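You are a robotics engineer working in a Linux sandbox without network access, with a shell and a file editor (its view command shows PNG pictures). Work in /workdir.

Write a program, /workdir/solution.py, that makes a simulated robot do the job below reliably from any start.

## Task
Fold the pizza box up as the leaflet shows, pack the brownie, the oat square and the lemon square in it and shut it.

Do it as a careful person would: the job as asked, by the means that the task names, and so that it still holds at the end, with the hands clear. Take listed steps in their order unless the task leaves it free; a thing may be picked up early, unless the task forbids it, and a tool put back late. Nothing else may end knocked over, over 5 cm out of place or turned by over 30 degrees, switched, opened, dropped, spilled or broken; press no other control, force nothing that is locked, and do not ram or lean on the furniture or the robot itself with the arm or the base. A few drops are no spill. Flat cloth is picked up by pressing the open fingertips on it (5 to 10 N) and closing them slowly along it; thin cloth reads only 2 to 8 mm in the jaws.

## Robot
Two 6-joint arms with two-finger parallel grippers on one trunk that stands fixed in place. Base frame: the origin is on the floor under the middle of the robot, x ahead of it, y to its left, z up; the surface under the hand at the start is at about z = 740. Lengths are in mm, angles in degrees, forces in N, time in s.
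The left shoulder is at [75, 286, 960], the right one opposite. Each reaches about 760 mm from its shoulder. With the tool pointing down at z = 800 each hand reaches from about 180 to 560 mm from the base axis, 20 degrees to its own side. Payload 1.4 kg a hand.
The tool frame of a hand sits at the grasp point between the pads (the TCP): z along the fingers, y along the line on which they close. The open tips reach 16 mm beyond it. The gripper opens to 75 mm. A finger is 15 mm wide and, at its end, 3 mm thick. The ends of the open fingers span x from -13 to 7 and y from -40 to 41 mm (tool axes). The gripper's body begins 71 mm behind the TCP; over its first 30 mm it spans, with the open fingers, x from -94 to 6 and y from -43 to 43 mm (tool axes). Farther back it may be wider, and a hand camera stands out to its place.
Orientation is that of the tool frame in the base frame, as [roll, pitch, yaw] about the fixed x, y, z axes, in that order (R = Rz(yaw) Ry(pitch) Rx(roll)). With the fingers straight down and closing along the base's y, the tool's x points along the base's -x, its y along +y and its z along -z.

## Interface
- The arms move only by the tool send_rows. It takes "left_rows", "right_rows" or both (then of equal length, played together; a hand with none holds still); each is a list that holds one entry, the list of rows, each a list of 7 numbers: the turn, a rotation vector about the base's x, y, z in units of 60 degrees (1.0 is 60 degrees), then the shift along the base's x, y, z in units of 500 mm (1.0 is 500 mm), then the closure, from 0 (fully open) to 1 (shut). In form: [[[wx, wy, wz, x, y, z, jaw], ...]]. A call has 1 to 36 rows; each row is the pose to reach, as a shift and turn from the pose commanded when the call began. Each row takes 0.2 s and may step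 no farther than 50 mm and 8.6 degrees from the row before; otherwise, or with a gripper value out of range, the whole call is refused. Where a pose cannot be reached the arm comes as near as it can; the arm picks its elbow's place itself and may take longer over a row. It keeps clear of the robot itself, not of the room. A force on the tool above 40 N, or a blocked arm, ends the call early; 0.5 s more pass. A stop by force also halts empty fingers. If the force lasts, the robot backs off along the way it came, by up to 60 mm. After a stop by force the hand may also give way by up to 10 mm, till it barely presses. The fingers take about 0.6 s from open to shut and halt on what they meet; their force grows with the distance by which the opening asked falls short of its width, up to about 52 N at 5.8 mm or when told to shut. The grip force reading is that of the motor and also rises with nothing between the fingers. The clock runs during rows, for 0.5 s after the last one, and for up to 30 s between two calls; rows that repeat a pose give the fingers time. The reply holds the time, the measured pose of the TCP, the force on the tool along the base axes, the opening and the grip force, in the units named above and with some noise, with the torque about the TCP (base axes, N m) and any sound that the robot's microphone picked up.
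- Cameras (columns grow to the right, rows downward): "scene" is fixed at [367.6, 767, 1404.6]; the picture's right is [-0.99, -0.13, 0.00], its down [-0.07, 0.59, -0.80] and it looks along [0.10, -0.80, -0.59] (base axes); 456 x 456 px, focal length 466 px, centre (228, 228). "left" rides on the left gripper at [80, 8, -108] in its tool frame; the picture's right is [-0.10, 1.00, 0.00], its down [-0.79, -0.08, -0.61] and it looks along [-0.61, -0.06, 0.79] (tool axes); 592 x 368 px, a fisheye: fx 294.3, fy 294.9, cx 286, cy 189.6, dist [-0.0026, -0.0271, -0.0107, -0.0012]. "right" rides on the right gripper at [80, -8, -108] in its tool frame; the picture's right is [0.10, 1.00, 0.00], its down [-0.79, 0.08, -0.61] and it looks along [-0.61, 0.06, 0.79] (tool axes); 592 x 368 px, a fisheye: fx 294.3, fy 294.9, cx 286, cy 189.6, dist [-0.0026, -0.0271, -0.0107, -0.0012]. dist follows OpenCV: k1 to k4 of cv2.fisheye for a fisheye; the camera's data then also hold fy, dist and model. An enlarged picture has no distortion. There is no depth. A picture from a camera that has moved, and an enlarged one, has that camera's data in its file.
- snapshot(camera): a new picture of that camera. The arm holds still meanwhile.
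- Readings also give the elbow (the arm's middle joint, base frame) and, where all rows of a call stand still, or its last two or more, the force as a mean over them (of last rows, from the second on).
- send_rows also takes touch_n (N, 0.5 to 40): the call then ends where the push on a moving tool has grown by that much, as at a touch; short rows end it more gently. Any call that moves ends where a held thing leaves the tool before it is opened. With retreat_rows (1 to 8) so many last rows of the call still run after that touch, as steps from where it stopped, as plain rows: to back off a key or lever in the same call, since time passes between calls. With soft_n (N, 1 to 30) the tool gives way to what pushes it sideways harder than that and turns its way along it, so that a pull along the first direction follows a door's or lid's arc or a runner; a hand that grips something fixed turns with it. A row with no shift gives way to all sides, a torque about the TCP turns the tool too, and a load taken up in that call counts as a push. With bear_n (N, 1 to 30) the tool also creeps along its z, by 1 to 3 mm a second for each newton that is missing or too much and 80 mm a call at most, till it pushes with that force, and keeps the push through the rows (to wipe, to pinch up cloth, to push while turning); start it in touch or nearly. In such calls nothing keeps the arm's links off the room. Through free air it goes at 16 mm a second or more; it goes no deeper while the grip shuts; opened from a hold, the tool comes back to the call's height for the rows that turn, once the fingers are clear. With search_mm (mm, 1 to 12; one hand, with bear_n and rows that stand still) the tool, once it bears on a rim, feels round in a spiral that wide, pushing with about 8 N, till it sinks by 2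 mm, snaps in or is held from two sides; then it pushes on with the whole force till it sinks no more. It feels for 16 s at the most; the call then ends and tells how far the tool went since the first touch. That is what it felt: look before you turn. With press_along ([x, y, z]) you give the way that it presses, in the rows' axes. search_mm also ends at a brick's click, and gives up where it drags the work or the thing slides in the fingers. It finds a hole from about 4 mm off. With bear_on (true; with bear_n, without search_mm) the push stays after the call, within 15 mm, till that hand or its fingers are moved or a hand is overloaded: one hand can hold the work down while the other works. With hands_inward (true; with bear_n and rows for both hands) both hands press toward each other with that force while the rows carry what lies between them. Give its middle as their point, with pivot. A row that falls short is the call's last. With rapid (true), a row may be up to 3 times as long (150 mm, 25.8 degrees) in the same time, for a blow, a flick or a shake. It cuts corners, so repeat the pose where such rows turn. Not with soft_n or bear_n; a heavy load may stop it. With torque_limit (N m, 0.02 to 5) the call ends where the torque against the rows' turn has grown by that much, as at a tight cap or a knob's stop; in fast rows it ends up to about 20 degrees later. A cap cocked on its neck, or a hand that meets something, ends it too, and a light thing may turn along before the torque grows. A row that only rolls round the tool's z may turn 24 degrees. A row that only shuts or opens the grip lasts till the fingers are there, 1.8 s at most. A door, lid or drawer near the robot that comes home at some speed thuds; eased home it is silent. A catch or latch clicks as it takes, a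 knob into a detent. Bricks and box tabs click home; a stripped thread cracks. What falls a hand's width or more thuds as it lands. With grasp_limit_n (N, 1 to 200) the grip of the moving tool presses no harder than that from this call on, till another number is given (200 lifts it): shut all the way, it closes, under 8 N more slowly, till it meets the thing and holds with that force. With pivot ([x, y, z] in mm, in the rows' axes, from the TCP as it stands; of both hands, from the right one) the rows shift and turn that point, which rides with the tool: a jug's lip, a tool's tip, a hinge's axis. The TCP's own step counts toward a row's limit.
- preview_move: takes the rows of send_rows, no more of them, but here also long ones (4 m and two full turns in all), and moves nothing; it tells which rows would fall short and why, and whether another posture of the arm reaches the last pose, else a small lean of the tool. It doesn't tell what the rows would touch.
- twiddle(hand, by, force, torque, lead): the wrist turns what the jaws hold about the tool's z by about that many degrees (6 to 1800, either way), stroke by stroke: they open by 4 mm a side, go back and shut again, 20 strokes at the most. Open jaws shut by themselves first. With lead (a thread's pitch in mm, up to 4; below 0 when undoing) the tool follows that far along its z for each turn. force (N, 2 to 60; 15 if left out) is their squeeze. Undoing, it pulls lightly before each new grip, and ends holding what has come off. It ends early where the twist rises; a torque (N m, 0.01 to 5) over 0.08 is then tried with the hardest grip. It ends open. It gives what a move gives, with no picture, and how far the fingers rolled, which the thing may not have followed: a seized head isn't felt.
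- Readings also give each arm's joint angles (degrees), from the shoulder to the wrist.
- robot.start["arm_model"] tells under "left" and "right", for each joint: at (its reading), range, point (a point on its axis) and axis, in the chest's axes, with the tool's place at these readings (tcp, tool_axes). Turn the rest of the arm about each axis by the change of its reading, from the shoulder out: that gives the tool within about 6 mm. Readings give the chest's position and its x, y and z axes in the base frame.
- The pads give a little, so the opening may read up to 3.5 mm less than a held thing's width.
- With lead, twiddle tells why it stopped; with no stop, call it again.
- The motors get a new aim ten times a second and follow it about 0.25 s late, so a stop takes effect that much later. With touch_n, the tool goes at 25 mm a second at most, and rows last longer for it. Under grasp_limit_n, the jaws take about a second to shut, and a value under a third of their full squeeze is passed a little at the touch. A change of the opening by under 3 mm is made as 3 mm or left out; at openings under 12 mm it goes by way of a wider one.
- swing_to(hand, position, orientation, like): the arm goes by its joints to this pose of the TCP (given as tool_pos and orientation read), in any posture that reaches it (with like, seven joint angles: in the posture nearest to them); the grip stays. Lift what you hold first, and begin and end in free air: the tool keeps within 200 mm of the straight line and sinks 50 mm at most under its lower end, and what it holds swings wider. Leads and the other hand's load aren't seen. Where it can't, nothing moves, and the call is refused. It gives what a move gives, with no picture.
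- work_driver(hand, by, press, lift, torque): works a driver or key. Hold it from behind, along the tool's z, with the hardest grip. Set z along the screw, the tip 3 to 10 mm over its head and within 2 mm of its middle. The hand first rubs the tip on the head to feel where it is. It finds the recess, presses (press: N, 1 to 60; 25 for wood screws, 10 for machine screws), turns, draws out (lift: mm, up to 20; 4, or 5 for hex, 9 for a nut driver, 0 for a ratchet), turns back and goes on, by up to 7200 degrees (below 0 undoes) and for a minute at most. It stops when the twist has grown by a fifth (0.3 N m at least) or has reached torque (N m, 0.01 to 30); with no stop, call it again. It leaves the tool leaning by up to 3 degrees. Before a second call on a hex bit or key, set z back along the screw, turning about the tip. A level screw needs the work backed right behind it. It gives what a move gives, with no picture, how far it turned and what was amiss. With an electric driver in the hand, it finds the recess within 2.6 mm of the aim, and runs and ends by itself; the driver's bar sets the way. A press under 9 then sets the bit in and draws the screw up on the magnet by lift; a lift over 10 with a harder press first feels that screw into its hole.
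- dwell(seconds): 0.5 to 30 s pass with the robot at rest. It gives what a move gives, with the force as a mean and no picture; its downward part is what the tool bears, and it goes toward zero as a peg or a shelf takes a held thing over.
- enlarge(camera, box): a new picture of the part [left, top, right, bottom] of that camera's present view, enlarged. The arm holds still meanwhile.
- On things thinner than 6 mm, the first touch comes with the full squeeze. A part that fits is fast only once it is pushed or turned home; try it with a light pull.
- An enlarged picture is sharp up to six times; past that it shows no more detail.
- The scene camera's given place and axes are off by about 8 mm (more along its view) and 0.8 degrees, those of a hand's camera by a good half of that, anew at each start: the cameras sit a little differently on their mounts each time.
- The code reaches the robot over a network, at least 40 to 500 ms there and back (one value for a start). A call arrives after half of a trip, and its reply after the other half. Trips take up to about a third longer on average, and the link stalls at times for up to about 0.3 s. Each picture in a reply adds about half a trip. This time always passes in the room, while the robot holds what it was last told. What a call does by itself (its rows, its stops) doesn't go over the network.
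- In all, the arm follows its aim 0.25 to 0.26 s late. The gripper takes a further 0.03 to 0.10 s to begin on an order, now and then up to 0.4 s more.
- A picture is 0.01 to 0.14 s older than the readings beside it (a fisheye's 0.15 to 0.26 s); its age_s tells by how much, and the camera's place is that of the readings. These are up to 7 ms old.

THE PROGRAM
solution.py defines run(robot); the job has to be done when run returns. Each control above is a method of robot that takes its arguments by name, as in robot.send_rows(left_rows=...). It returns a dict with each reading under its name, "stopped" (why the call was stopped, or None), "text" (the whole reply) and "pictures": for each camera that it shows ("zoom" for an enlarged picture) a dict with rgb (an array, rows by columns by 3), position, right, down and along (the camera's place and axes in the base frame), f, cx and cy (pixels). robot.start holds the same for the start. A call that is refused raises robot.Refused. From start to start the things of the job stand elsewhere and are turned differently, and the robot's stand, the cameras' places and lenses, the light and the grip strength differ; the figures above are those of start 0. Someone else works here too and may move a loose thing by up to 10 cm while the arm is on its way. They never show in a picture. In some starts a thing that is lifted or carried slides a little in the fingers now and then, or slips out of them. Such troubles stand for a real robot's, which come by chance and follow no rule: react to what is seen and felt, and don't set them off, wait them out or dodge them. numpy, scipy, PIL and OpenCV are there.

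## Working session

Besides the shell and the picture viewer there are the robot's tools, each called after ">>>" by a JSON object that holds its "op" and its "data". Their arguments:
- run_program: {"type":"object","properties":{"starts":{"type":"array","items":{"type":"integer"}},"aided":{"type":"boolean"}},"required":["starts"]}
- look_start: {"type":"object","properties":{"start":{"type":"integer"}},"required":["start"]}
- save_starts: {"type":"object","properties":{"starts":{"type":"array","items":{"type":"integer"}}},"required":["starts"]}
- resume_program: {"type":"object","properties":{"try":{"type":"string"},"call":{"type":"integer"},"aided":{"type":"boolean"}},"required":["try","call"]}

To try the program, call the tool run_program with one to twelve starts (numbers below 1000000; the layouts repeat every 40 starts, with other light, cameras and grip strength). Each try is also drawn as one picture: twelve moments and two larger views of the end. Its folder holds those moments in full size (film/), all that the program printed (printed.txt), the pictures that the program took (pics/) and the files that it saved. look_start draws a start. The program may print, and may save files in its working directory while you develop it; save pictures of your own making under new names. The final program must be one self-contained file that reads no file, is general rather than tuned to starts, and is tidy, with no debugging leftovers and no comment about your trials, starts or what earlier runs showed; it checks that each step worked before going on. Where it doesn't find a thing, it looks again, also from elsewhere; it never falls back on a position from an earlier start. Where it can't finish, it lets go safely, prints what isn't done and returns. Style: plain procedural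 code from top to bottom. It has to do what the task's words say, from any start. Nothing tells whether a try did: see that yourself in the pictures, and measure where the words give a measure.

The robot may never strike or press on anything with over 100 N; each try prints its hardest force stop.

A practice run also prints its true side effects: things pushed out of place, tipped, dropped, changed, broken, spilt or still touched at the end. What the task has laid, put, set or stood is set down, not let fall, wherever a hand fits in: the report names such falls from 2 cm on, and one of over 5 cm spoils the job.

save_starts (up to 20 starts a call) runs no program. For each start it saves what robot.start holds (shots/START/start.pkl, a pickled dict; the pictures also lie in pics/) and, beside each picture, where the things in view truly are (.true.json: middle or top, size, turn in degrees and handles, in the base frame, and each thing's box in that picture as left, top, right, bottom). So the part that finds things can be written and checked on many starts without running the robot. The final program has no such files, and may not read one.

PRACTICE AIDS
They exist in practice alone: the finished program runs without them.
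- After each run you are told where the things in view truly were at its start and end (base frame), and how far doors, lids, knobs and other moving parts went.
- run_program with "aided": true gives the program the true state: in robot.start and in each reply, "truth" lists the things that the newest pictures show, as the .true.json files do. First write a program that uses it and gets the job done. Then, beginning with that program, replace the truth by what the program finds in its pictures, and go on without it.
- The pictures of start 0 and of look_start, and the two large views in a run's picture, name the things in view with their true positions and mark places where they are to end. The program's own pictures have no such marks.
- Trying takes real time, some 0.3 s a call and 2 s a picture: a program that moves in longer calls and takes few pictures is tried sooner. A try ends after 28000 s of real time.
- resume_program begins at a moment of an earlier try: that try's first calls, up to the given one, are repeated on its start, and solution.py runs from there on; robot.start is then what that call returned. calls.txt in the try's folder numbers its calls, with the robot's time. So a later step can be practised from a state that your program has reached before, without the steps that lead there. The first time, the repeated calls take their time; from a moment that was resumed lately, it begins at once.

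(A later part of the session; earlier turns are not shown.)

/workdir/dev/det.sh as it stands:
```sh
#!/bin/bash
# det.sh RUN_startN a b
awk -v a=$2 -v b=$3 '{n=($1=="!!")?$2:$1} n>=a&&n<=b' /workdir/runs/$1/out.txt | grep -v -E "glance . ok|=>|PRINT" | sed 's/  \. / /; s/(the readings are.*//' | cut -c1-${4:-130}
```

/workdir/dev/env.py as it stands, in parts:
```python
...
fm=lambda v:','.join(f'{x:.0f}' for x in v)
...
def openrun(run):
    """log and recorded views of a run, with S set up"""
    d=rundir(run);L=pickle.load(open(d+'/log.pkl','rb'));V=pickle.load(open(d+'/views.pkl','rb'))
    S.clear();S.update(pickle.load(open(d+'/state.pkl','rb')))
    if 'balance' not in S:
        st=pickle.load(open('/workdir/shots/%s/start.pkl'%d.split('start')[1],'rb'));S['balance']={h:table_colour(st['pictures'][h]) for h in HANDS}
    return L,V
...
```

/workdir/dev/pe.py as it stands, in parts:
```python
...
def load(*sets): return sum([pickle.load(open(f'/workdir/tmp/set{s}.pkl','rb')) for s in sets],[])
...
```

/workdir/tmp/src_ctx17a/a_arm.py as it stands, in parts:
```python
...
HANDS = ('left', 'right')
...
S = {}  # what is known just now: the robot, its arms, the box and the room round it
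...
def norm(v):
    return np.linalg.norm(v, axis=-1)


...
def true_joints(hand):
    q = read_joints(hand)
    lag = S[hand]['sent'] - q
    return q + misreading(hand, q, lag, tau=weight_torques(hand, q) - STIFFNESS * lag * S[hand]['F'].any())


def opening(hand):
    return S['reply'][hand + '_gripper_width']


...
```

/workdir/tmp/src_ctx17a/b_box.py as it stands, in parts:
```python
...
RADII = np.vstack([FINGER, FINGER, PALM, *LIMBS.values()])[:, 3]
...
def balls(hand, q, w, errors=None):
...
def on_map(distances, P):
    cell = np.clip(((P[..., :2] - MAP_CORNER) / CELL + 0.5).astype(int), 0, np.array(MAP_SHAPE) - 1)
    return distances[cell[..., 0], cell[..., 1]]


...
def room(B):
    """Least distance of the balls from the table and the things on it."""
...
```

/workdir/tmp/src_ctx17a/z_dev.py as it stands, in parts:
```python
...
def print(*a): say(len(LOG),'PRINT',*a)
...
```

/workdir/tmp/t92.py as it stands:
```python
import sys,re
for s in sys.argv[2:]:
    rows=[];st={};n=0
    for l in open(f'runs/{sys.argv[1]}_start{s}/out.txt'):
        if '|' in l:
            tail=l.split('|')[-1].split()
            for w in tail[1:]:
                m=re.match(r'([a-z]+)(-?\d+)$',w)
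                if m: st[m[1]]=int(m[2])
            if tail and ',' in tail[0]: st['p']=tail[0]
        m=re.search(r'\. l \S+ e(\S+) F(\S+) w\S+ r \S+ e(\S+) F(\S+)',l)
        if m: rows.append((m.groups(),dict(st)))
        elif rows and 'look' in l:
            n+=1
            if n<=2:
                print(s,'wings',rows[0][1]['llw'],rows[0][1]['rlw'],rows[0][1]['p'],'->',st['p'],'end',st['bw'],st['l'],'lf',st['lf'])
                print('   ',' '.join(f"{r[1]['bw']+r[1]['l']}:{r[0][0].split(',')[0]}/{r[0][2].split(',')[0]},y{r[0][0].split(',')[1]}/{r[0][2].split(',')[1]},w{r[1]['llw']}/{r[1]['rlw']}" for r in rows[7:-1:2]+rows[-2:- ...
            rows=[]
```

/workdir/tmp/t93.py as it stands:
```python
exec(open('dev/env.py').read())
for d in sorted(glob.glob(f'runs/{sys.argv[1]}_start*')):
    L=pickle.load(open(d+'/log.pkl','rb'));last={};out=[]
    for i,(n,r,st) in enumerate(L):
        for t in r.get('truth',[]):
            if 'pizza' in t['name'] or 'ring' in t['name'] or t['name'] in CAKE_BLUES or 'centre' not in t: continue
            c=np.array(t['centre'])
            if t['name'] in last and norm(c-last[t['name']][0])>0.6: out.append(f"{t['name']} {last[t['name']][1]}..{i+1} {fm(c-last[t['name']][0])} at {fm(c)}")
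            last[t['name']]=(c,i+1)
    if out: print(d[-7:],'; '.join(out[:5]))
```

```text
truly, at the start (base frame, mm): pizza box middle [437.0, 148.0, 741.0], turned -97.0 degrees; brownie middle [607.0, -60.0, 761.0], turned 156.0 degrees; pizza box inside top [439.0, 147.0, 743.0], turned -97.0 degrees; oat square middle [564.0, -139.0, 761.0], turned 146.0 degrees; lemon square middle [522.0, -219.0, 761.0], turned 155.0 degrees; pizza box wall top middle [306.0, 164.0, 741.0], turned to -0.0 degrees (shut 90.0, open 0.0); pizza box front wall middle [333.0, 161.0, 741.0], turned to -0.0 degrees (shut 90.0, open 0.0); pizza box inner wall middle [280.0, 167.0, 741.0], turned to 0.0 degrees (shut 90.0, open 0.0); pizza box right front ear middle [318.0, 62.0, 741.0], turned to -0.0 degrees (shut 90.0, open 0.0); serving board middle [564.0, -139.0, 746.0], turned 152.0 degrees; pizza box left front ear middle [343.0, 260.0, 741.0], turned to -0.0 degrees (shut 90.0, open 0.0); pizza box right side middle [425.0, 48.0, 741.0], turned to -0.0 degrees (shut 90.0, open 0.0); pizza box left side middle [450.0, 247.0, 741.0], turned to -0.0 degrees (shut 90.0, open 0.0); pizza box right back ear middle [528.0, 35.0, 741.0], turned to 0.0 degrees (shut 90.0, open 0.0); carbon cartridge middle [389.0, 395.0, 790.0], turned -90.0 degrees; pizza box back wall middle [542.0, 135.0, 741.0], turned to -0.0 degrees (shut 90.0, open 0.0)
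truly, at the end (base frame, mm): pizza box inside top [383.0, 150.0, 743.0], turned -90.0 degrees; carbon cartridge middle [389.0, 395.0, 790.0], turned -90.0 degrees; seal ring middle [349.0, 543.0, 762.0], turned -90.0 degrees; seal ring middle [349.0, 635.0, 762.0], turned -90.0 degrees; mineral cartridge middle [474.0, 395.0, 790.0], turned -90.0 degrees; seal board middle [349.0, 635.0, 750.0], turned -90.0 degrees; blue tray middle [414.0, -488.0, 755.0], turned -90.0 degrees; pizza box left side middle [380.0, 227.0, 765.0], turned to 89.5 degrees (shut 90.0, open 0.0); pizza box left lid wing middle [383.0, 223.0, 766.0], turned to 87.7 degrees (shut 90.0, open 0.0); seal ring middle [349.0, 727.0, 762.0], turned -90.0 degrees; pizza box wall top middle [302.0, 150.0, 789.0], turned to 78.9 degrees (shut 90.0, open 0.0); sediment cartridge middle [559.0, 395.0, 790.0], turned -90.0 degrees; filter base middle [510.0, 635.0, 774.0], turned -90.0 degrees; pizza box front wall middle [299.0, 150.0, 765.0], turned to 89.5 degrees (shut 90.0, open 0.0); pizza box lid flap middle [315.0, 150.0, 762.0], turned to 103.2 degrees (shut 90.0, open 0.0); pizza box lid middle [385.0, 150.0, 785.0], turned to 92.4 degrees (shut 90.0, open 0.0)
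truly, parts that move: pizza box wall top turns from 90 (shut) to 0 (open) degrees: -0 at the start, -0.1 to 91.6 on the way, 78.9 at the end; pizza box front wall turns from 90 (shut) to 0 (open) degrees: -0 at the start, -4.7 to 91.2 on the way, 89.5 at the end; pizza box inner wall turns from 90 (shut) to 0 (open) degrees: 0 at the start, 0 to 109.6 on the way, 100 at the end; pizza box right front ear turns from 90 (shut) to 0 (open) degrees: -0 at the start, -34 to 163.2 on the way, 89.6 at the end; pizza box left front ear turns from 90 (shut) to 0 (open) degrees: -0 at the start, -31 to 161.6 on the way, 89.6 at the end; pizza box right side turns from 90 (shut) to 0 (open) degrees: -0 at the start, -0 to 150.4 on the way, 89.5 at the end; pizza box left side turns from 90 (shut) to 0 (open) degrees: -0 at the start, -0 to 149.7 on the way, 89.5 at the end; pizza box right back ear turns from 90 (shut) to 0 (open) degrees: 0 at the start, -34.6 to 163.2 on the way, 90 at the end

start 79: the program ran to its end; ended at 1252 s after 508 calls; force stops 2, the hardest at 40 N; side effects: none; picture: runs/074_start79/film.png
truly, at the start (base frame, mm): pizza box middle [373.0, 243.0, 741.0], turned -79.0 degrees; brownie middle [371.0, -44.0, 761.0], turned -87.0 degrees; pizza box inside top [375.0, 243.0, 743.0], turned -79.0 degrees; oat square middle [461.0, -45.0, 761.0], turned -97.0 degrees; lemon square middle [551.0, -46.0, 761.0], turned -88.0 degrees; blue tray middle [364.0, -438.0, 755.0], turned -90.0 degrees; pizza box front wall middle [270.0, 223.0, 741.0], turned to -0.0 degrees (shut 90.0, open 0.0); pizza box wall top middle [244.0, 218.0, 741.0], turned to -0.0 degrees (shut 90.0, open 0.0); pizza box right side middle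 [392.0, 145.0, 741.0], turned to -0.0 degrees (shut 90.0, open 0.0); pizza box right front ear middle [287.0, 125.0, 741.0], turned to -0.0 degrees (shut 90.0, open 0.0); pizza box inner wall middle [218.0, 213.0, 741.0], turned to 0.0 degrees (shut 90.0, open 0.0); pizza box left side middle [354.0, 342.0, 741.0], turned to -0.0 degrees (shut 90.0, open 0.0); pizza box left front ear middle [249.0, 321.0, 741.0], turned to -0.0 degrees (shut 90.0, open 0.0); pizza box back wall middle [477.0, 263.0, 741.0], turned to -0.0 degrees (shut 90.0, open 0.0); sponge rack middle [264.0, -650.0, 769.0], turned -87.0 degrees; pizza box right back ear middle [495.0, 165.0, 741.0], turned to 0.0 degrees (shut 90.0, open 0.0)
truly, at the end (base frame, mm): pizza box inside top [371.0, 173.0, 743.0], turned -99.0 degrees; carbon cartridge middle [339.0, 445.0, 790.0], turned -90.0 degrees; seal ring middle [299.0, 593.0, 762.0], turned -90.0 degrees; mineral cartridge middle [424.0, 445.0, 790.0], turned -90.0 degrees; blue tray middle [364.0, -438.0, 755.0], turned -90.0 degrees; seal ring middle [299.0, 685.0, 762.0], turned -90.0 degrees; seal board middle [299.0, 685.0, 750.0], turned -90.0 degrees; sediment cartridge middle [509.0, 445.0, 790.0], turned -90.0 degrees; pizza box left side middle [381.0, 249.0, 765.0], turned to 89.5 degrees (shut 90.0, open 0.0); pizza box left lid wing middle [383.0, 245.0, 766.0], turned to 87.7 degrees (shut 90.0, open 0.0); pizza box wall top middle [292.0, 186.0, 789.0], turned to 80.6 degrees (shut 90.0, open 0.0); filter base middle [460.0, 685.0, 774.0], turned -90.0 degrees; pizza box front wall middle [288.0, 187.0, 765.0], turned to 89.5 degrees (shut 90.0, open 0.0); seal ring middle [299.0, 777.0, 762.0], turned -90.0 degrees;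 pizza box inner wall middle [295.0, 186.0, 766.0], turned to 98.4 degrees (shut 90.0, open 0.0); pizza box lid flap middle [304.0, 184.0, 762.0], turned to 103.2 degrees (shut 90.0, open 0.0)
truly, parts that move: pizza box front wall turns from 90 (shut) to 0 (open) degrees: -0 at the start, -8.6 to 91 on the way, 89.5 at the end; pizza box wall top turns from 90 (shut) to 0 (open) degrees: -0 at the start, -0.1 to 92.3 on the way, 80.6 at the end; pizza box right side turns from 90 (shut) to 0 (open) degrees: -0 at the start, -0 to 145.5 on the way, 89.5 at the end; pizza box right front ear turns from 90 (shut) to 0 (open) degrees: -0 at the start, -20.3 to 164.5 on the way, 89.6 at the end; pizza box inner wall turns from 90 (shut) to 0 (open) degrees: 0 at the start, -0.1 to 111.3 on the way, 98.4 at the end; pizza box left side turns from 90 (shut) to 0 (open) degrees: -0 at the start, -0 to 144.4 on the way, 89.5 at the end; pizza box left front ear turns from 90 (shut) to 0 (open) degrees: -0 at the start, -18 to 164.3 on the way, 89.6 at the end; pizza box back wall turns from 90 (shut) to 0 (open) degrees: -0 at the start, -1.7 to 77 on the way, 77 at the end

start 65: the program ran to its end; ended at 1518 s after 563 calls; force stops 3, the hardest at 40 N; side effects: none; picture: runs/074_start65/film.png
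truly, at the start (base frame, mm): pizza box middle [349.0, 78.0, 741.0], turned -112.0 degrees; brownie middle [298.0, -280.0, 761.0], turned -46.0 degrees; pizza box inside top [351.0, 78.0, 743.0], turned -112.0 degrees; oat square middle [367.0, -222.0, 761.0], turned -56.0 degrees; lemon square middle [436.0, -164.0, 761.0], turned -47.0 degrees; serving board middle [367.0, -222.0, 746.0], turned -50.0 degrees; pizza box front wall middle [252.0, 118.0, 741.0], turned to -0.0 degrees (shut 90.0, open 0.0); pizza box wall top middle [227.0, 128.0, 741.0], turned to -0.0 degrees (shut 90.0, open 0.0); pizza box right front ear middle [212.0, 26.0, 741.0], turned to -0.0 degrees (shut 90.0, open 0.0); pizza box inner wall middle [202.0, 138.0, 741.0], turned to -0.0 degrees (shut 90.0, open 0.0); pizza box right back ear middle [409.0, -54.0, 741.0], turned to 0.0 degrees (shut 90.0, open 0.0); pizza box right side middle [312.0, -14.0, 741.0], turned to -0.0 degrees (shut 90.0, open 0.0); pizza box left front ear middle [287.0, 211.0, 741.0], turned to -0.0 degrees (shut 90.0, open 0.0); pizza box left side middle [387.0, 171.0, 741.0], turned to -0.0 degrees (shut 90.0, open 0.0); pizza box right lid wing middle [508.0, -83.0, 741.0], turned to 0.0 degrees (shut 90.0, open 0.0); pizza box back wall middle [447.0, 39.0, 741.0], turned to -0.0 degrees (shut 90.0, open 0.0)
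truly, at the end (base frame, mm): pizza box inside top [387.0, 128.0, 743.0], turned -99.0 degrees; carbon cartridge middle [339.0, 345.0, 790.0], turned -90.0 degrees; serving board middle [367.0, -224.0, 746.0], turned -51.0 degrees; mineral cartridge middle [424.0, 345.0, 790.0], turned -90.0 degrees; seal board middle [299.0, 585.0, 750.0], turned -90.0 degrees; blue tray middle [364.0, -538.0, 755.0], turned -90.0 degrees; filter base middle [460.0, 585.0, 774.0], turned -90.0 degrees; sediment cartridge middle [509.0, 345.0, 790.0], turned -90.0 degrees; pizza box left side middle [397.0, 204.0, 765.0], turned to 89.5 degrees (shut 90.0, open 0.0); pizza box left lid wing middle [399.0, 200.0, 766.0], turned to 87.7 degrees (shut 90.0, open 0.0); pizza box wall top middle [308.0, 140.0, 789.0], turned to 79.1 degrees (shut 90.0, open 0.0); pizza box front wall middle [305.0, 140.0, 765.0], turned to 89.5 degrees (shut 90.0, open 0.0); pizza box inner wall middle [312.0, 139.0, 767.0], turned to 99.9 degrees (shut 90.0, open 0.0); pizza box lid middle [390.0, 127.0, 785.0], turned to 92.4 degrees (shut 90.0, open 0.0); gooseneck spout middle [601.0, 345.0, 841.0], turned -90.0 degrees
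truly, parts that move: pizza box front wall turns from 90 (shut) to 0 (open) degrees: -0 at the start, -6.6 to 91.4 on the way, 89.5 at the end; pizza box wall top turns from 90 (shut) to 0 (open) degrees: -0 at the start, -0.1 to 91.8 on the way, 79.1 at the end; pizza box right front ear turns from 90 (shut) to 0 (open) degrees: -0 at the start, -18.3 to 164.3 on the way, 89.6 at the end; pizza box inner wall turns from 90 (shut) to 0 (open) degrees: -0 at the start, -0.1 to 110.5 on the way, 99.9 at the end; pizza box right back ear turns from 90 (shut) to 0 (open) degrees: 0 at the start, -18.6 to 168.3 on the way, 90 at the end; pizza box right side turns from 90 (shut) to 0 (open) degrees: -0 at the start, -0 to 144.6 on the way, 89.8 at the end; pizza box left front ear turns from 90 (shut) to 0 (open) degrees: -0 at the start, -15.4 to 163.6 on the way, 89.6 at the end; pizza box left side turns from 90 (shut) to 0 (open) degrees: -0 at the start, -0 to 143.3 on the way, 89.5 at the end
```

```bash
cd /workdir; for s in 93 97 99 62 70 83 80 88 60 73 79 65; do echo "== $s: $(tail -1 runs/074_start$s/out.txt | cut -c1-60) $(grep -E 'Unfinished|Error' runs/074_start$s/out.txt | tail -1 | cut -c1-80)"; grep PRINT runs/074_start$s/out.txt | sed 's/PRINT Setback: //' | cut -c1-50 | tr '\n' ';' | cut -c1-420; echo; done; python3 tmp/t92.py 074 83 99 79
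```

```text
== 93: 577 end t1390 cpu196 370,151,-91  
182 the arm would meet the robot's body;371 stopped in row 3 (left hand): the held thing l;494 the cake has moved;

== 97: 528 end t1271 cpu149 355,157,-84  
468 the box has moved;

== 99: 632 end t1648 cpu321 383,127,-99  
215 the arm would meet the robot's body;516 the box has moved;545 the cake has moved;

== 62: 548 end t1350 cpu164 369,73,-89  
465 the cake has moved;

== 70: 538 end t1300 cpu149 364,123,-87  

== 83: 555 end t1524 cpu188 364,209,-94  <run_path>.Unfinished: the box cannot be seen
477 the box has moved;526 the box has moved;

== 80: 369 end t957 cpu110 236,171,-91  <run_path>.Unfinished: the arms do not reach the box
359 the box cannot be dragged;361 the box cannot be dragged;363 the box cannot be dragged;365 the box cannot be dragged;367 the box cannot be dragged;

== 88: 570 end t1447 cpu165 356,149,-88  

== 60: 580 end t1472 cpu265 399,93,-93  <run_path>.Unfinished: the lid's flap is bent outward
420 the box has moved;522 the box has moved;

== 73: 485 end t1183 cpu146 381,150,-90  

== 79: 508 end t1251 cpu121 369,174,-99  
112 stopped in row 5 (left hand): the force on the;149 stopped in row 2 (left hand): the force on the;241 stopped in row 10 (right hand): the arm was bl;

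== 65: 563 end t1518 cpu254 386,128,-99  
79 stopped in row 19 (left hand): the force on the;87 stopped in row 18 (left hand): the force on the;125 stopped in row 30 (left hand): the force on th;516 the box has moved;

83 wings 52 57 353,200,-89 -> 353,200,-90 end 37 10 lf 104
    47:-12/16,y0/4,w52/57
83 wings 52 57 353,200,-90 -> 375,204,-89 end 82 63 lf 104
    46:1/2,y-1/-0,w90/96 64:1/-2,y-0/1,w92/101 85:1/-2,y-1/-0,w92/103 103:2/-1,y-2/-0,w94/104 118:4/1,y-6/-5,w96/108 127:12/-3,y-12/-10,w100/111 133:24/-12,y-17/-7,w100/109
99 wings 58 55 361,122,-90 -> 380,127,-98 end 84 69 lf 104
    42:1/0,y1/-3,w90/93 60:0/-2,y2/-3,w92/97 83:-1/-3,y2/-4,w92/97 100:-0/-3,y0/-6,w94/92 108:1/-0,y-1/-4,w97/94 129:3/-3,y-12/-7,w106/94 145:9/-11,y-15/-6,w88/87
79 wings 56 57 367,175,-101 -> 369,174,-99 end 77 71 lf 103
    46:1/2,y-2/-1,w86/86 63:0/-1,y-1/-1,w92/91 85:0/-1,y-1/-1,w92/93 103:2/0,y-4/-2,w92/95 110:3/1,y-5/-4,w94/100 136:5/1,y-10/-9,w99/101 150:1/3,y-8/-8,w89/90 150:1/3,y-8/-8,w89/90
```

```bash
cd /workdir; timeout 200 python3 tmp/t93.py 074 | cut -c1-500; dev/det.sh 074_start99 572 632 130 | grep -v -E "\. l .* r |^[0-9]+  l .* r " | cut -c1-125;  echo; dev/det.sh 074_start60 555 580 130 | grep -v -E "^[0-9]+  l .* r "| cut -c1-140
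```

```text
start62 serving board 135..136 0,-1,0 at 360,-311,746; serving board 453..454 1,0,0 at 361,-311,746
start65 serving board 84..131 0,-1,0 at 367,-223,746; serving board 138..139 0,-1,0 at 367,-224,746; serving board 451..452 0,1,0 at 367,-223,746; serving board 477..478 0,-1,0 at 367,-224,746
start79 gooseneck spout 82..351 0,1,0 at 600,446,841; spout stand 19..351 0,1,0 at 619,446,758
start97 serving board 449..450 1,0,0 at 502,-144,746
start99 mineral cartridge 171..193 -17,-7,-31 at 357,338,759; gooseneck spout 399..407 6,-22,0 at 556,323,841; gooseneck spout 443..444 -1,3,0 at 555,326,841; gooseneck spout 445..446 0,-1,0 at 555,325,841; box leaflet 40..484 2,0,0 at 777,-128,873
572  r 36,32,12 e1,-5,-1 F-1,1,-3 w39.7 | 361,152,-92 
573  r 36,32,9 e2,-5,-1 F-1,1,-3 w39.7 | 361,152,-92 
574  r 36,32,6 e1,-5,0 F-1,1,-3 w39.7 | 361,152,-92 
575  r 36,32,73 e-2,-3,-0 F1,-0,3 w54.6 | 363,152,-92 
579 cakes 2 393,120,762,0 334,150,762,0 396,188,762,0 331,102,762,84 | true 394,185,762,88 331,147,762,89 389,118,762,88
581 look r q0.70 d2,2,0 bw31/33 l12/8 | 363,152,-92 
581 ===== shutting the lid cpu286
581 drag 367,156,-92 -> 365,120,-90
585  l -77,0,29 e-0,-2,0 F0,-0,-5 w2.1 | 362,153,-92 
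586  l -41,-4,29 e-6,-2,-1 F1,-0,-2 w2.1 | 361,122,-90 
587  l -41,-4,83 e2,1,1 F0,0,3 w30.0 | 361,122,-90 
589 look l q0.75 d-2,-1,-0  | 361,122,-90 
589 planned both score 15 n6 cpu4 t1532 361,123,-90
617 look l q0.68 d-2,-0,-0 bw86/84 l70/70 lf100/104 lbe78/89 llw89/88 rlw89/87 | 380,127,-98 bw84
622  r 14,-20,97 e1,-7,-8 F-0,0,-2 w0.0 | 380,127,-98 l74
623  r 14,-22,91 e2,-4,-4 F-1,0,-3 w0.0 | 380,127,-98 
624  l -10,-69,65 e1,4,3 F-0,3,-2 w0.0 | 380,127,-98 lf116
625  r 14,-28,68 e3,0,-9 F-1,-1,-6 w0.0 | 383,126,-99 l86 lf114
626  l -10,-100,99 e3,1,2 F0,-2,2 w0.0 | 383,126,-99 
627  r 14,-30,51 e2,1,4 F-3,-0,-15 w0.0 | 383,126,-99 l88 lf116
628  r 14,-30,111 e-1,2,1 F0,-0,0 w0.0 | 383,127,-99 lf109
631 look l q0.67 d-5,-1,-0 bw89/84 l88/87 lf100/103 lbe78/89 llw89/88 rlw89/87 | 383,127,-99 lf103
632 end t1648 cpu321 383,127,-99 

!! 555 stopped in row 4 (left hand): the held thing left the tool; the commanded pose is now the measured one
!! 556 stopped in row 1 (left hand): the held thing left the tool; the commanded pose is now the measured one
563 look BAD l q0.43 d-2,-1,-2 bw84/83 l40/67 lf20/103 llw57/89 rlw52/89 | 397,95,-93 bw83
565 look BAD l q0.76 d-0,0,1 bw83/83 l69/67 lf47/103 llw88/89 rlw89/89 | 397,95,-93 
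570  r 14,-16,103 e-2,-1,-3 F-0,0,-2 w0.9 | 397,95,-93 l72
571  r 14,-22,91 e-0,-1,-4 F-0,0,-2 w0.9 | 397,95,-93 llw88 l77
572  r 14,-22,91 e0,-1,-5 F0,-0,-1 w0.7 | 397,95,-93 
573  l -10,-69,65 e-1,3,5 F-0,4,-2 w0.0 | 397,95,-93 
574  r 14,-28,68 e3,-0,-7 F0,-0,-4 w0.7 | 399,93,-93 l86
575  l -10,-100,99 e2,1,1 F-0,-3,2 w0.0 | 399,93,-93 
576  r 14,-30,51 e4,-0,-3 F-1,0,-13 w0.5 | 399,93,-93 l92
577  r 14,-30,111 e0,-1,-1 F1,-0,3 w0.7 | 399,93,-93 
580 look BAD l q0.66 d2,3,-0 bw92/90 l85/92 lf47/103 lbe84/90 llw89/88 rbe83/90 rlw89/88 | 399,93,-93 bw90
580 end t1472 cpu265 399,93,-93 
```

View /workdir/runs/074_start99/film.png

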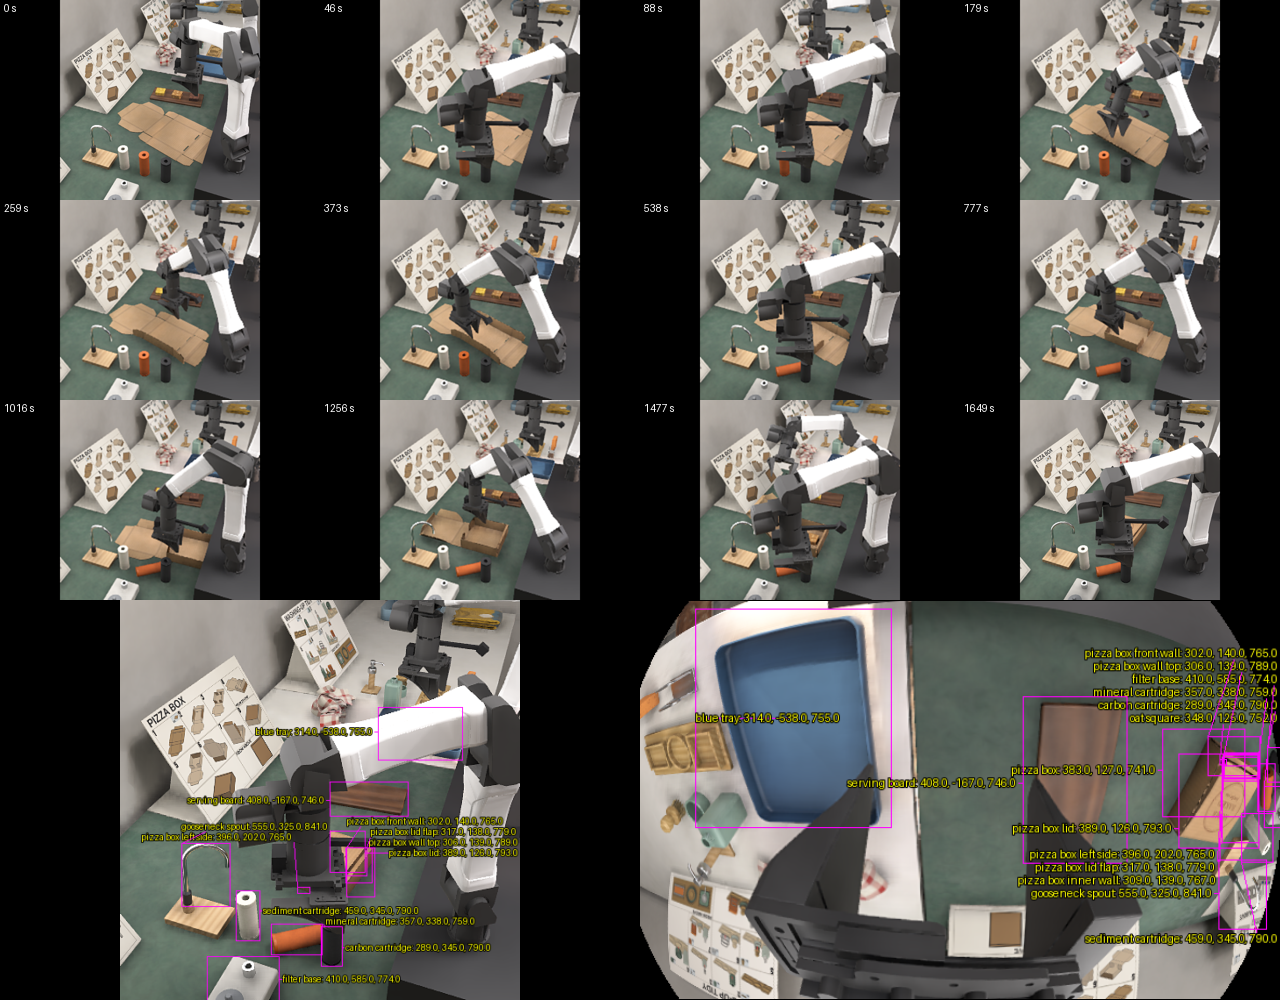

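```bash
cd /workdir; dev/det.sh 074_start99 150 196 130 | cut -c1-120 | tail -32; cat > tmp/t98.py <<'E'
exec(open('dev/env.py').read())
L,V=openrun(sys.argv[1]);a,b=int(sys.argv[2]),int(sys.argv[3]);c=np.array(eval(sys.argv[4]),float);top=float(sys.argv[5]);out=[]
for i in range(a,b):
    n,r,st=L[i]
    if 'left_tool_pos' not in r or not st: continue
    S.update({k:v for k,v in st.items() if k in HANDS or k=='errors'});S['reply']=r
    B=balls('left',true_joints('left'),opening('left'));d=np.hypot(np.maximum(norm(B[:,:2]-c)-19,0),np.maximum(B[:,2]-top,0))-RADII
    if d.min()<40: out.append(f'{i+1}:{d.min():.0f}(b{d.argmin()} {fm(B[d.argmin()])}) room{room(B):.0f}')
print(' '.join(out)); print([on_map(t[0],c[None]+[[0,0],[0,-19],[0,-30],[0,-60],[19,0],[-19,0]]) for t in S['things']])
E
timeout 100 python3 tmp/t98.py 074_start99 165 196 "(374,345)" 840;  timeout 100 python3 tmp/t98.py 074_start99 395 447 "(550,335)" 930; dev/det.sh 074_start99 395 409 110 | cut -c1-110
```

```text
151 look l q0.86 d-1,-1,-0  | 367,168,-99 
151 drag 369,169,-100 -> 340,115,-111
154  l -79,0,28 e-0,-2,3 F-0,-0,-7 w2.1 | 367,168,-99 
155  l -20,-4,28 e-9,-2,2 F2,-0,-3 w2.1 | 342,124,-111 
156  l -25,-2,83 e-4,2,-0 F0,0,4 w30.0 | 342,124,-111 
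158 look l q0.85 d-1,1,0  | 342,124,-111 
158 drag 343,127,-111 -> 340,115,-111
161  l -79,0,28 e-0,-1,0 F0,-0,-5 w2.1 | 342,124,-111 
162  l -66,1,28 e-5,-1,0 F1,-0,-5 w2.1 | 340,116,-111 
163  l -71,1,83 e-1,2,1 F0,0,3 w30.0 | 340,116,-111 
165 look l q0.89 d-1,2,0  | 340,116,-111 
165 planned left score 6 n181 cpu39 t436 342,119,-111
169  r -0,68,3 e-3,-5,2 F-2,1,-12 w0.0 | 340,116,-111 
172  l -33,-78,29 e-4,9,3 F0,3,-4 w0.0 | 340,116,-111 lfe117
173  l -61,-119,66 e-1,1,1 F-1,0,5 w0.0 | 340,116,-111 lfe58
174  l -60,-77,24 e-3,4,-1 F0,0,2 w34.0 | 340,116,-111 lfe136
175  l -71,-59,23 e-3,-8,-1 F0,1,2 w13.4 | 340,116,-111 lfe164
176  l -79,-59,68 e-2,1,1 F1,0,3 w68.5 | 340,116,-111 lfe87
178  r -1,69,73 e-0,-5,0 F1,1,0 w0.0 | 340,116,-111 
180 look BAD r q0.85 d3,2,0 ls85/86 lfe82/87 | 340,116,-111 
180 planned left score 34 n1 cpu1 t477 345,120,-111
183  r -0,68,3 e-3,-1,3 F-2,0,-14 w0.0 | 340,116,-111 
186  l -61,-76,23 e-2,3,-2 F0,0,2 w34.0 | 340,116,-111 lfe136
187  l -72,-58,23 e-3,-6,-1 F0,1,2 w13.2 | 340,116,-111 lfe165
188  l -81,-58,68 e-1,1,-0 F0,0,4 w67.8 | 340,116,-111 lfe90
190  r -1,69,73 e-1,-1,0 F0,0,-0 w0.4 | 340,116,-111 
192 look r q0.82 d2,1,0 ls85/85 lfe92/90 | 340,116,-111 
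192 drag 344,119,-111 -> 355,134,-99
196  l -79,0,28 e0,-2,-0 F0,-0,-4 w2.1 | 339,116,-111 
170:8(b4 359,312,855) room5
[array([ 0.,  0.,  8., 40.,  0.,  0.], dtype=float32), array([ 0.,  0.,  8., 40.,  0.,  0.], dtype=float32), array([180. , 180. , 180. , 184.7, 164. , 200. ], dtype=float32), array([327.8, 330.9, 333.3, 339.6, 311.8, 347.8], dtype=float32)]
396:32(b4 527,273,888) room31 397:21(b7 497,362,929) room35 398:19(b7 498,361,929) room34 444:21(b9 522,345,964) room25
[array([ 0.,  0.,  4., 32.,  0.,  0.], dtype=float32), array([ 0.,  0.,  4., 32.,  0.,  0.], dtype=float32), array([ 4. ,  4. ,  5.6, 32.8,  0. , 24. ], dtype=float32), array([161.5, 173.5, 180.8, 200. , 148.7, 177.4], dtype=float32)]
395  l -64,215,3 e-4,1,1 F-0,-0,-16 w49.8 | 241,143,-90 llw58
396  l -47,215,62 e0,-1,-2 F-0,-0,5 w75.0 | 239,140,-91 
399 look l q0.74 d0,-1,0 llw58/58 | 239,140,-91 
399 drag 242,140,-91 -> 242,200,-90
402  l 77,30,29 e-2,-2,-0 F-0,-0,-5 w2.1 | 239,141,-91 
403  l 17,30,29 e1,1,-0 F-0,0,-1 w2.1 | 241,199,-90 
404  l 17,30,83 e1,1,0 F-0,1,4 w30.0 | 241,199,-90 
406 look l q0.67 d1,-1,0  | 241,199,-90 
406 planned left score 17 n4 cpu4 t1110 244,200,-90
409  l 25,300,2 e-0,0,4 F-0,-1,-19 w50.4 | 241,199,-90 
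```

```bash
cd /workdir; dev/det.sh 074_start83 505 556 150 | sed 's/ w[0-9.]*//g' | cut -c1-135; python3 -c "
import pickle
L=pickle.load(open('tmp/lay.pkl','rb'))
for n in ('gooseneck spout','spout stand','box leaflet','filter base'): print({k:v for k,v in L[19].get(n,{}).items() if k!='box'})"
```

```text
505  l -72,168,136 e2,-1,-0 F5,-2,2 r 72,168,136 e-0,1,-0 F-9,1,-2 | 351,195,-89 bw41 llw92 l14 rlw99
506  l -72,145,147 e1,-0,1 F6,-2,1 r 72,145,147 e-2,1,2 F-8,0,-1 | 350,195,-89 bw47 l17 rlw101
507  l -72,122,153 e1,0,1 F5,-3,1 r 72,122,153 e-2,1,2 F-9,1,-2 | 350,195,-89 bw50 l26
508  l -72,98,155 e1,-1,2 F5,-3,-0 r 72,98,156 e-2,-0,3 F-9,1,-3 | 350,195,-88 bw56 l29 rlw103
509  l -72,72,155 e1,0,2 F5,-2,-2 r 72,72,155 e-1,1,4 F-7,-1,-3 | 348,195,-88 bw64 rlw101
510  l -72,47,150 e2,-2,1 F7,1,-3 r 72,47,150 e-1,-0,3 F-7,-0,-3 | 347,195,-87 bw70 llw94 l33 rlw104
511  l -72,22,142 e2,-3,2 F5,-1,-0 r 72,22,142 e-1,-1,1 F-4,-2,-0 | 348,196,-87 llw96 l40 rbe88 rlw108
512  l -72,-0,129 e4,-6,-0 F8,1,-3 r 72,-0,129 e1,-5,-3 F-4,-2,1 | 348,196,-87 l48
513  l -72,-13,113 e5,-8,-0 F8,1,-3 r 72,-13,113 e2,-7,-4 F-4,-2,1 | 348,196,-87 llw98 l60
514  l -72,-23,95 e12,-12,3 F5,-0,-2 r 72,-23,95 e-3,-10,-3 F-2,-1,1 | 348,193,-85 llw100 l57 rlw111
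515  l -72,-30,75 e24,-17,16 F1,1,-4 r 72,-30,75 e-12,-7,12 F-2,0,-0 | 359,193,-84 ls92 l63 lf109 rlw109
!! 516 stopped in row 1 (left hand): the held thing left the tool; the commanded pose is now the measured one
517  l -126,-43,118 e1,1,-1 F-3,-1,3 r 132,-41,110 e0,1,-1 F2,-0,1 | 375,204,-89 llw89 lf104 rlw88
522 look l q0.69 d0,0,0 bw84/82 l64/63 lf105/104 llw89/89 rlw89/88 | 375,204,-89 bw82 lbe89
526 glance l moved before 3,-12,4 after 3,-12,4
527  r 10,-100,169 e-1,-1,-0 F1,0,-0 | 372,216,-93 
530 look l q0.71 d-2,-0,0 bw84/82 l61/63 lf104/104 llw88/89 rlw89/88 | 372,216,-93 
530 drag 371,211,-93 -> 365,150,-90
534  r 77,-30,29 e-8,2,13 F-1,2,-5 | 373,221,-92 t1 
535  r 92,-30,29 e-20,3,15 F1,1,-4 | 371,219,-92 t4 
536  r 93,-57,76 e1,-1,-2 F1,-1,2 | 364,209,-94 
538 look BAD r q0.38 d1,2,0 bw82/36 l60/31 rlw89/64 | 364,209,-94 bw36 l31 rbe87 rlw64
540 look BAD r q0.42 d-1,1,0 bw83/36 l60/31 rlw89/64 | 364,209,-94 
543 look BAD l q0.23 d-5,-2,0 bw81/36 l61/31 llw88/55 rlw90/64 | 364,209,-94 lbe88 llw55 ls90
545 look BAD l q0.31 d-7,2,0 bw82/36 l60/31 llw88/55 rlw89/64 | 364,209,-94 
548 look BAD r q0.44 d-4,-0,0 bw85/36 l62/31 llw88/55 rlw89/64 | 364,209,-94 
550 look BAD r q0.38 d-4,1,-0 bw85/36 l62/31 llw88/55 rlw89/64 | 364,209,-94 
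553 look BAD l q0.32 d-4,1,0 bw86/36 l61/31 llw88/55 rlw89/64 | 364,209,-94 
555 look BAD l q0.25 d-3,0,0 bw85/36 l61/31 llw88/55 rlw89/64 | 364,209,-94 
555 end t1524 cpu188 364,209,-94 
{}
{}
{}
{}
```

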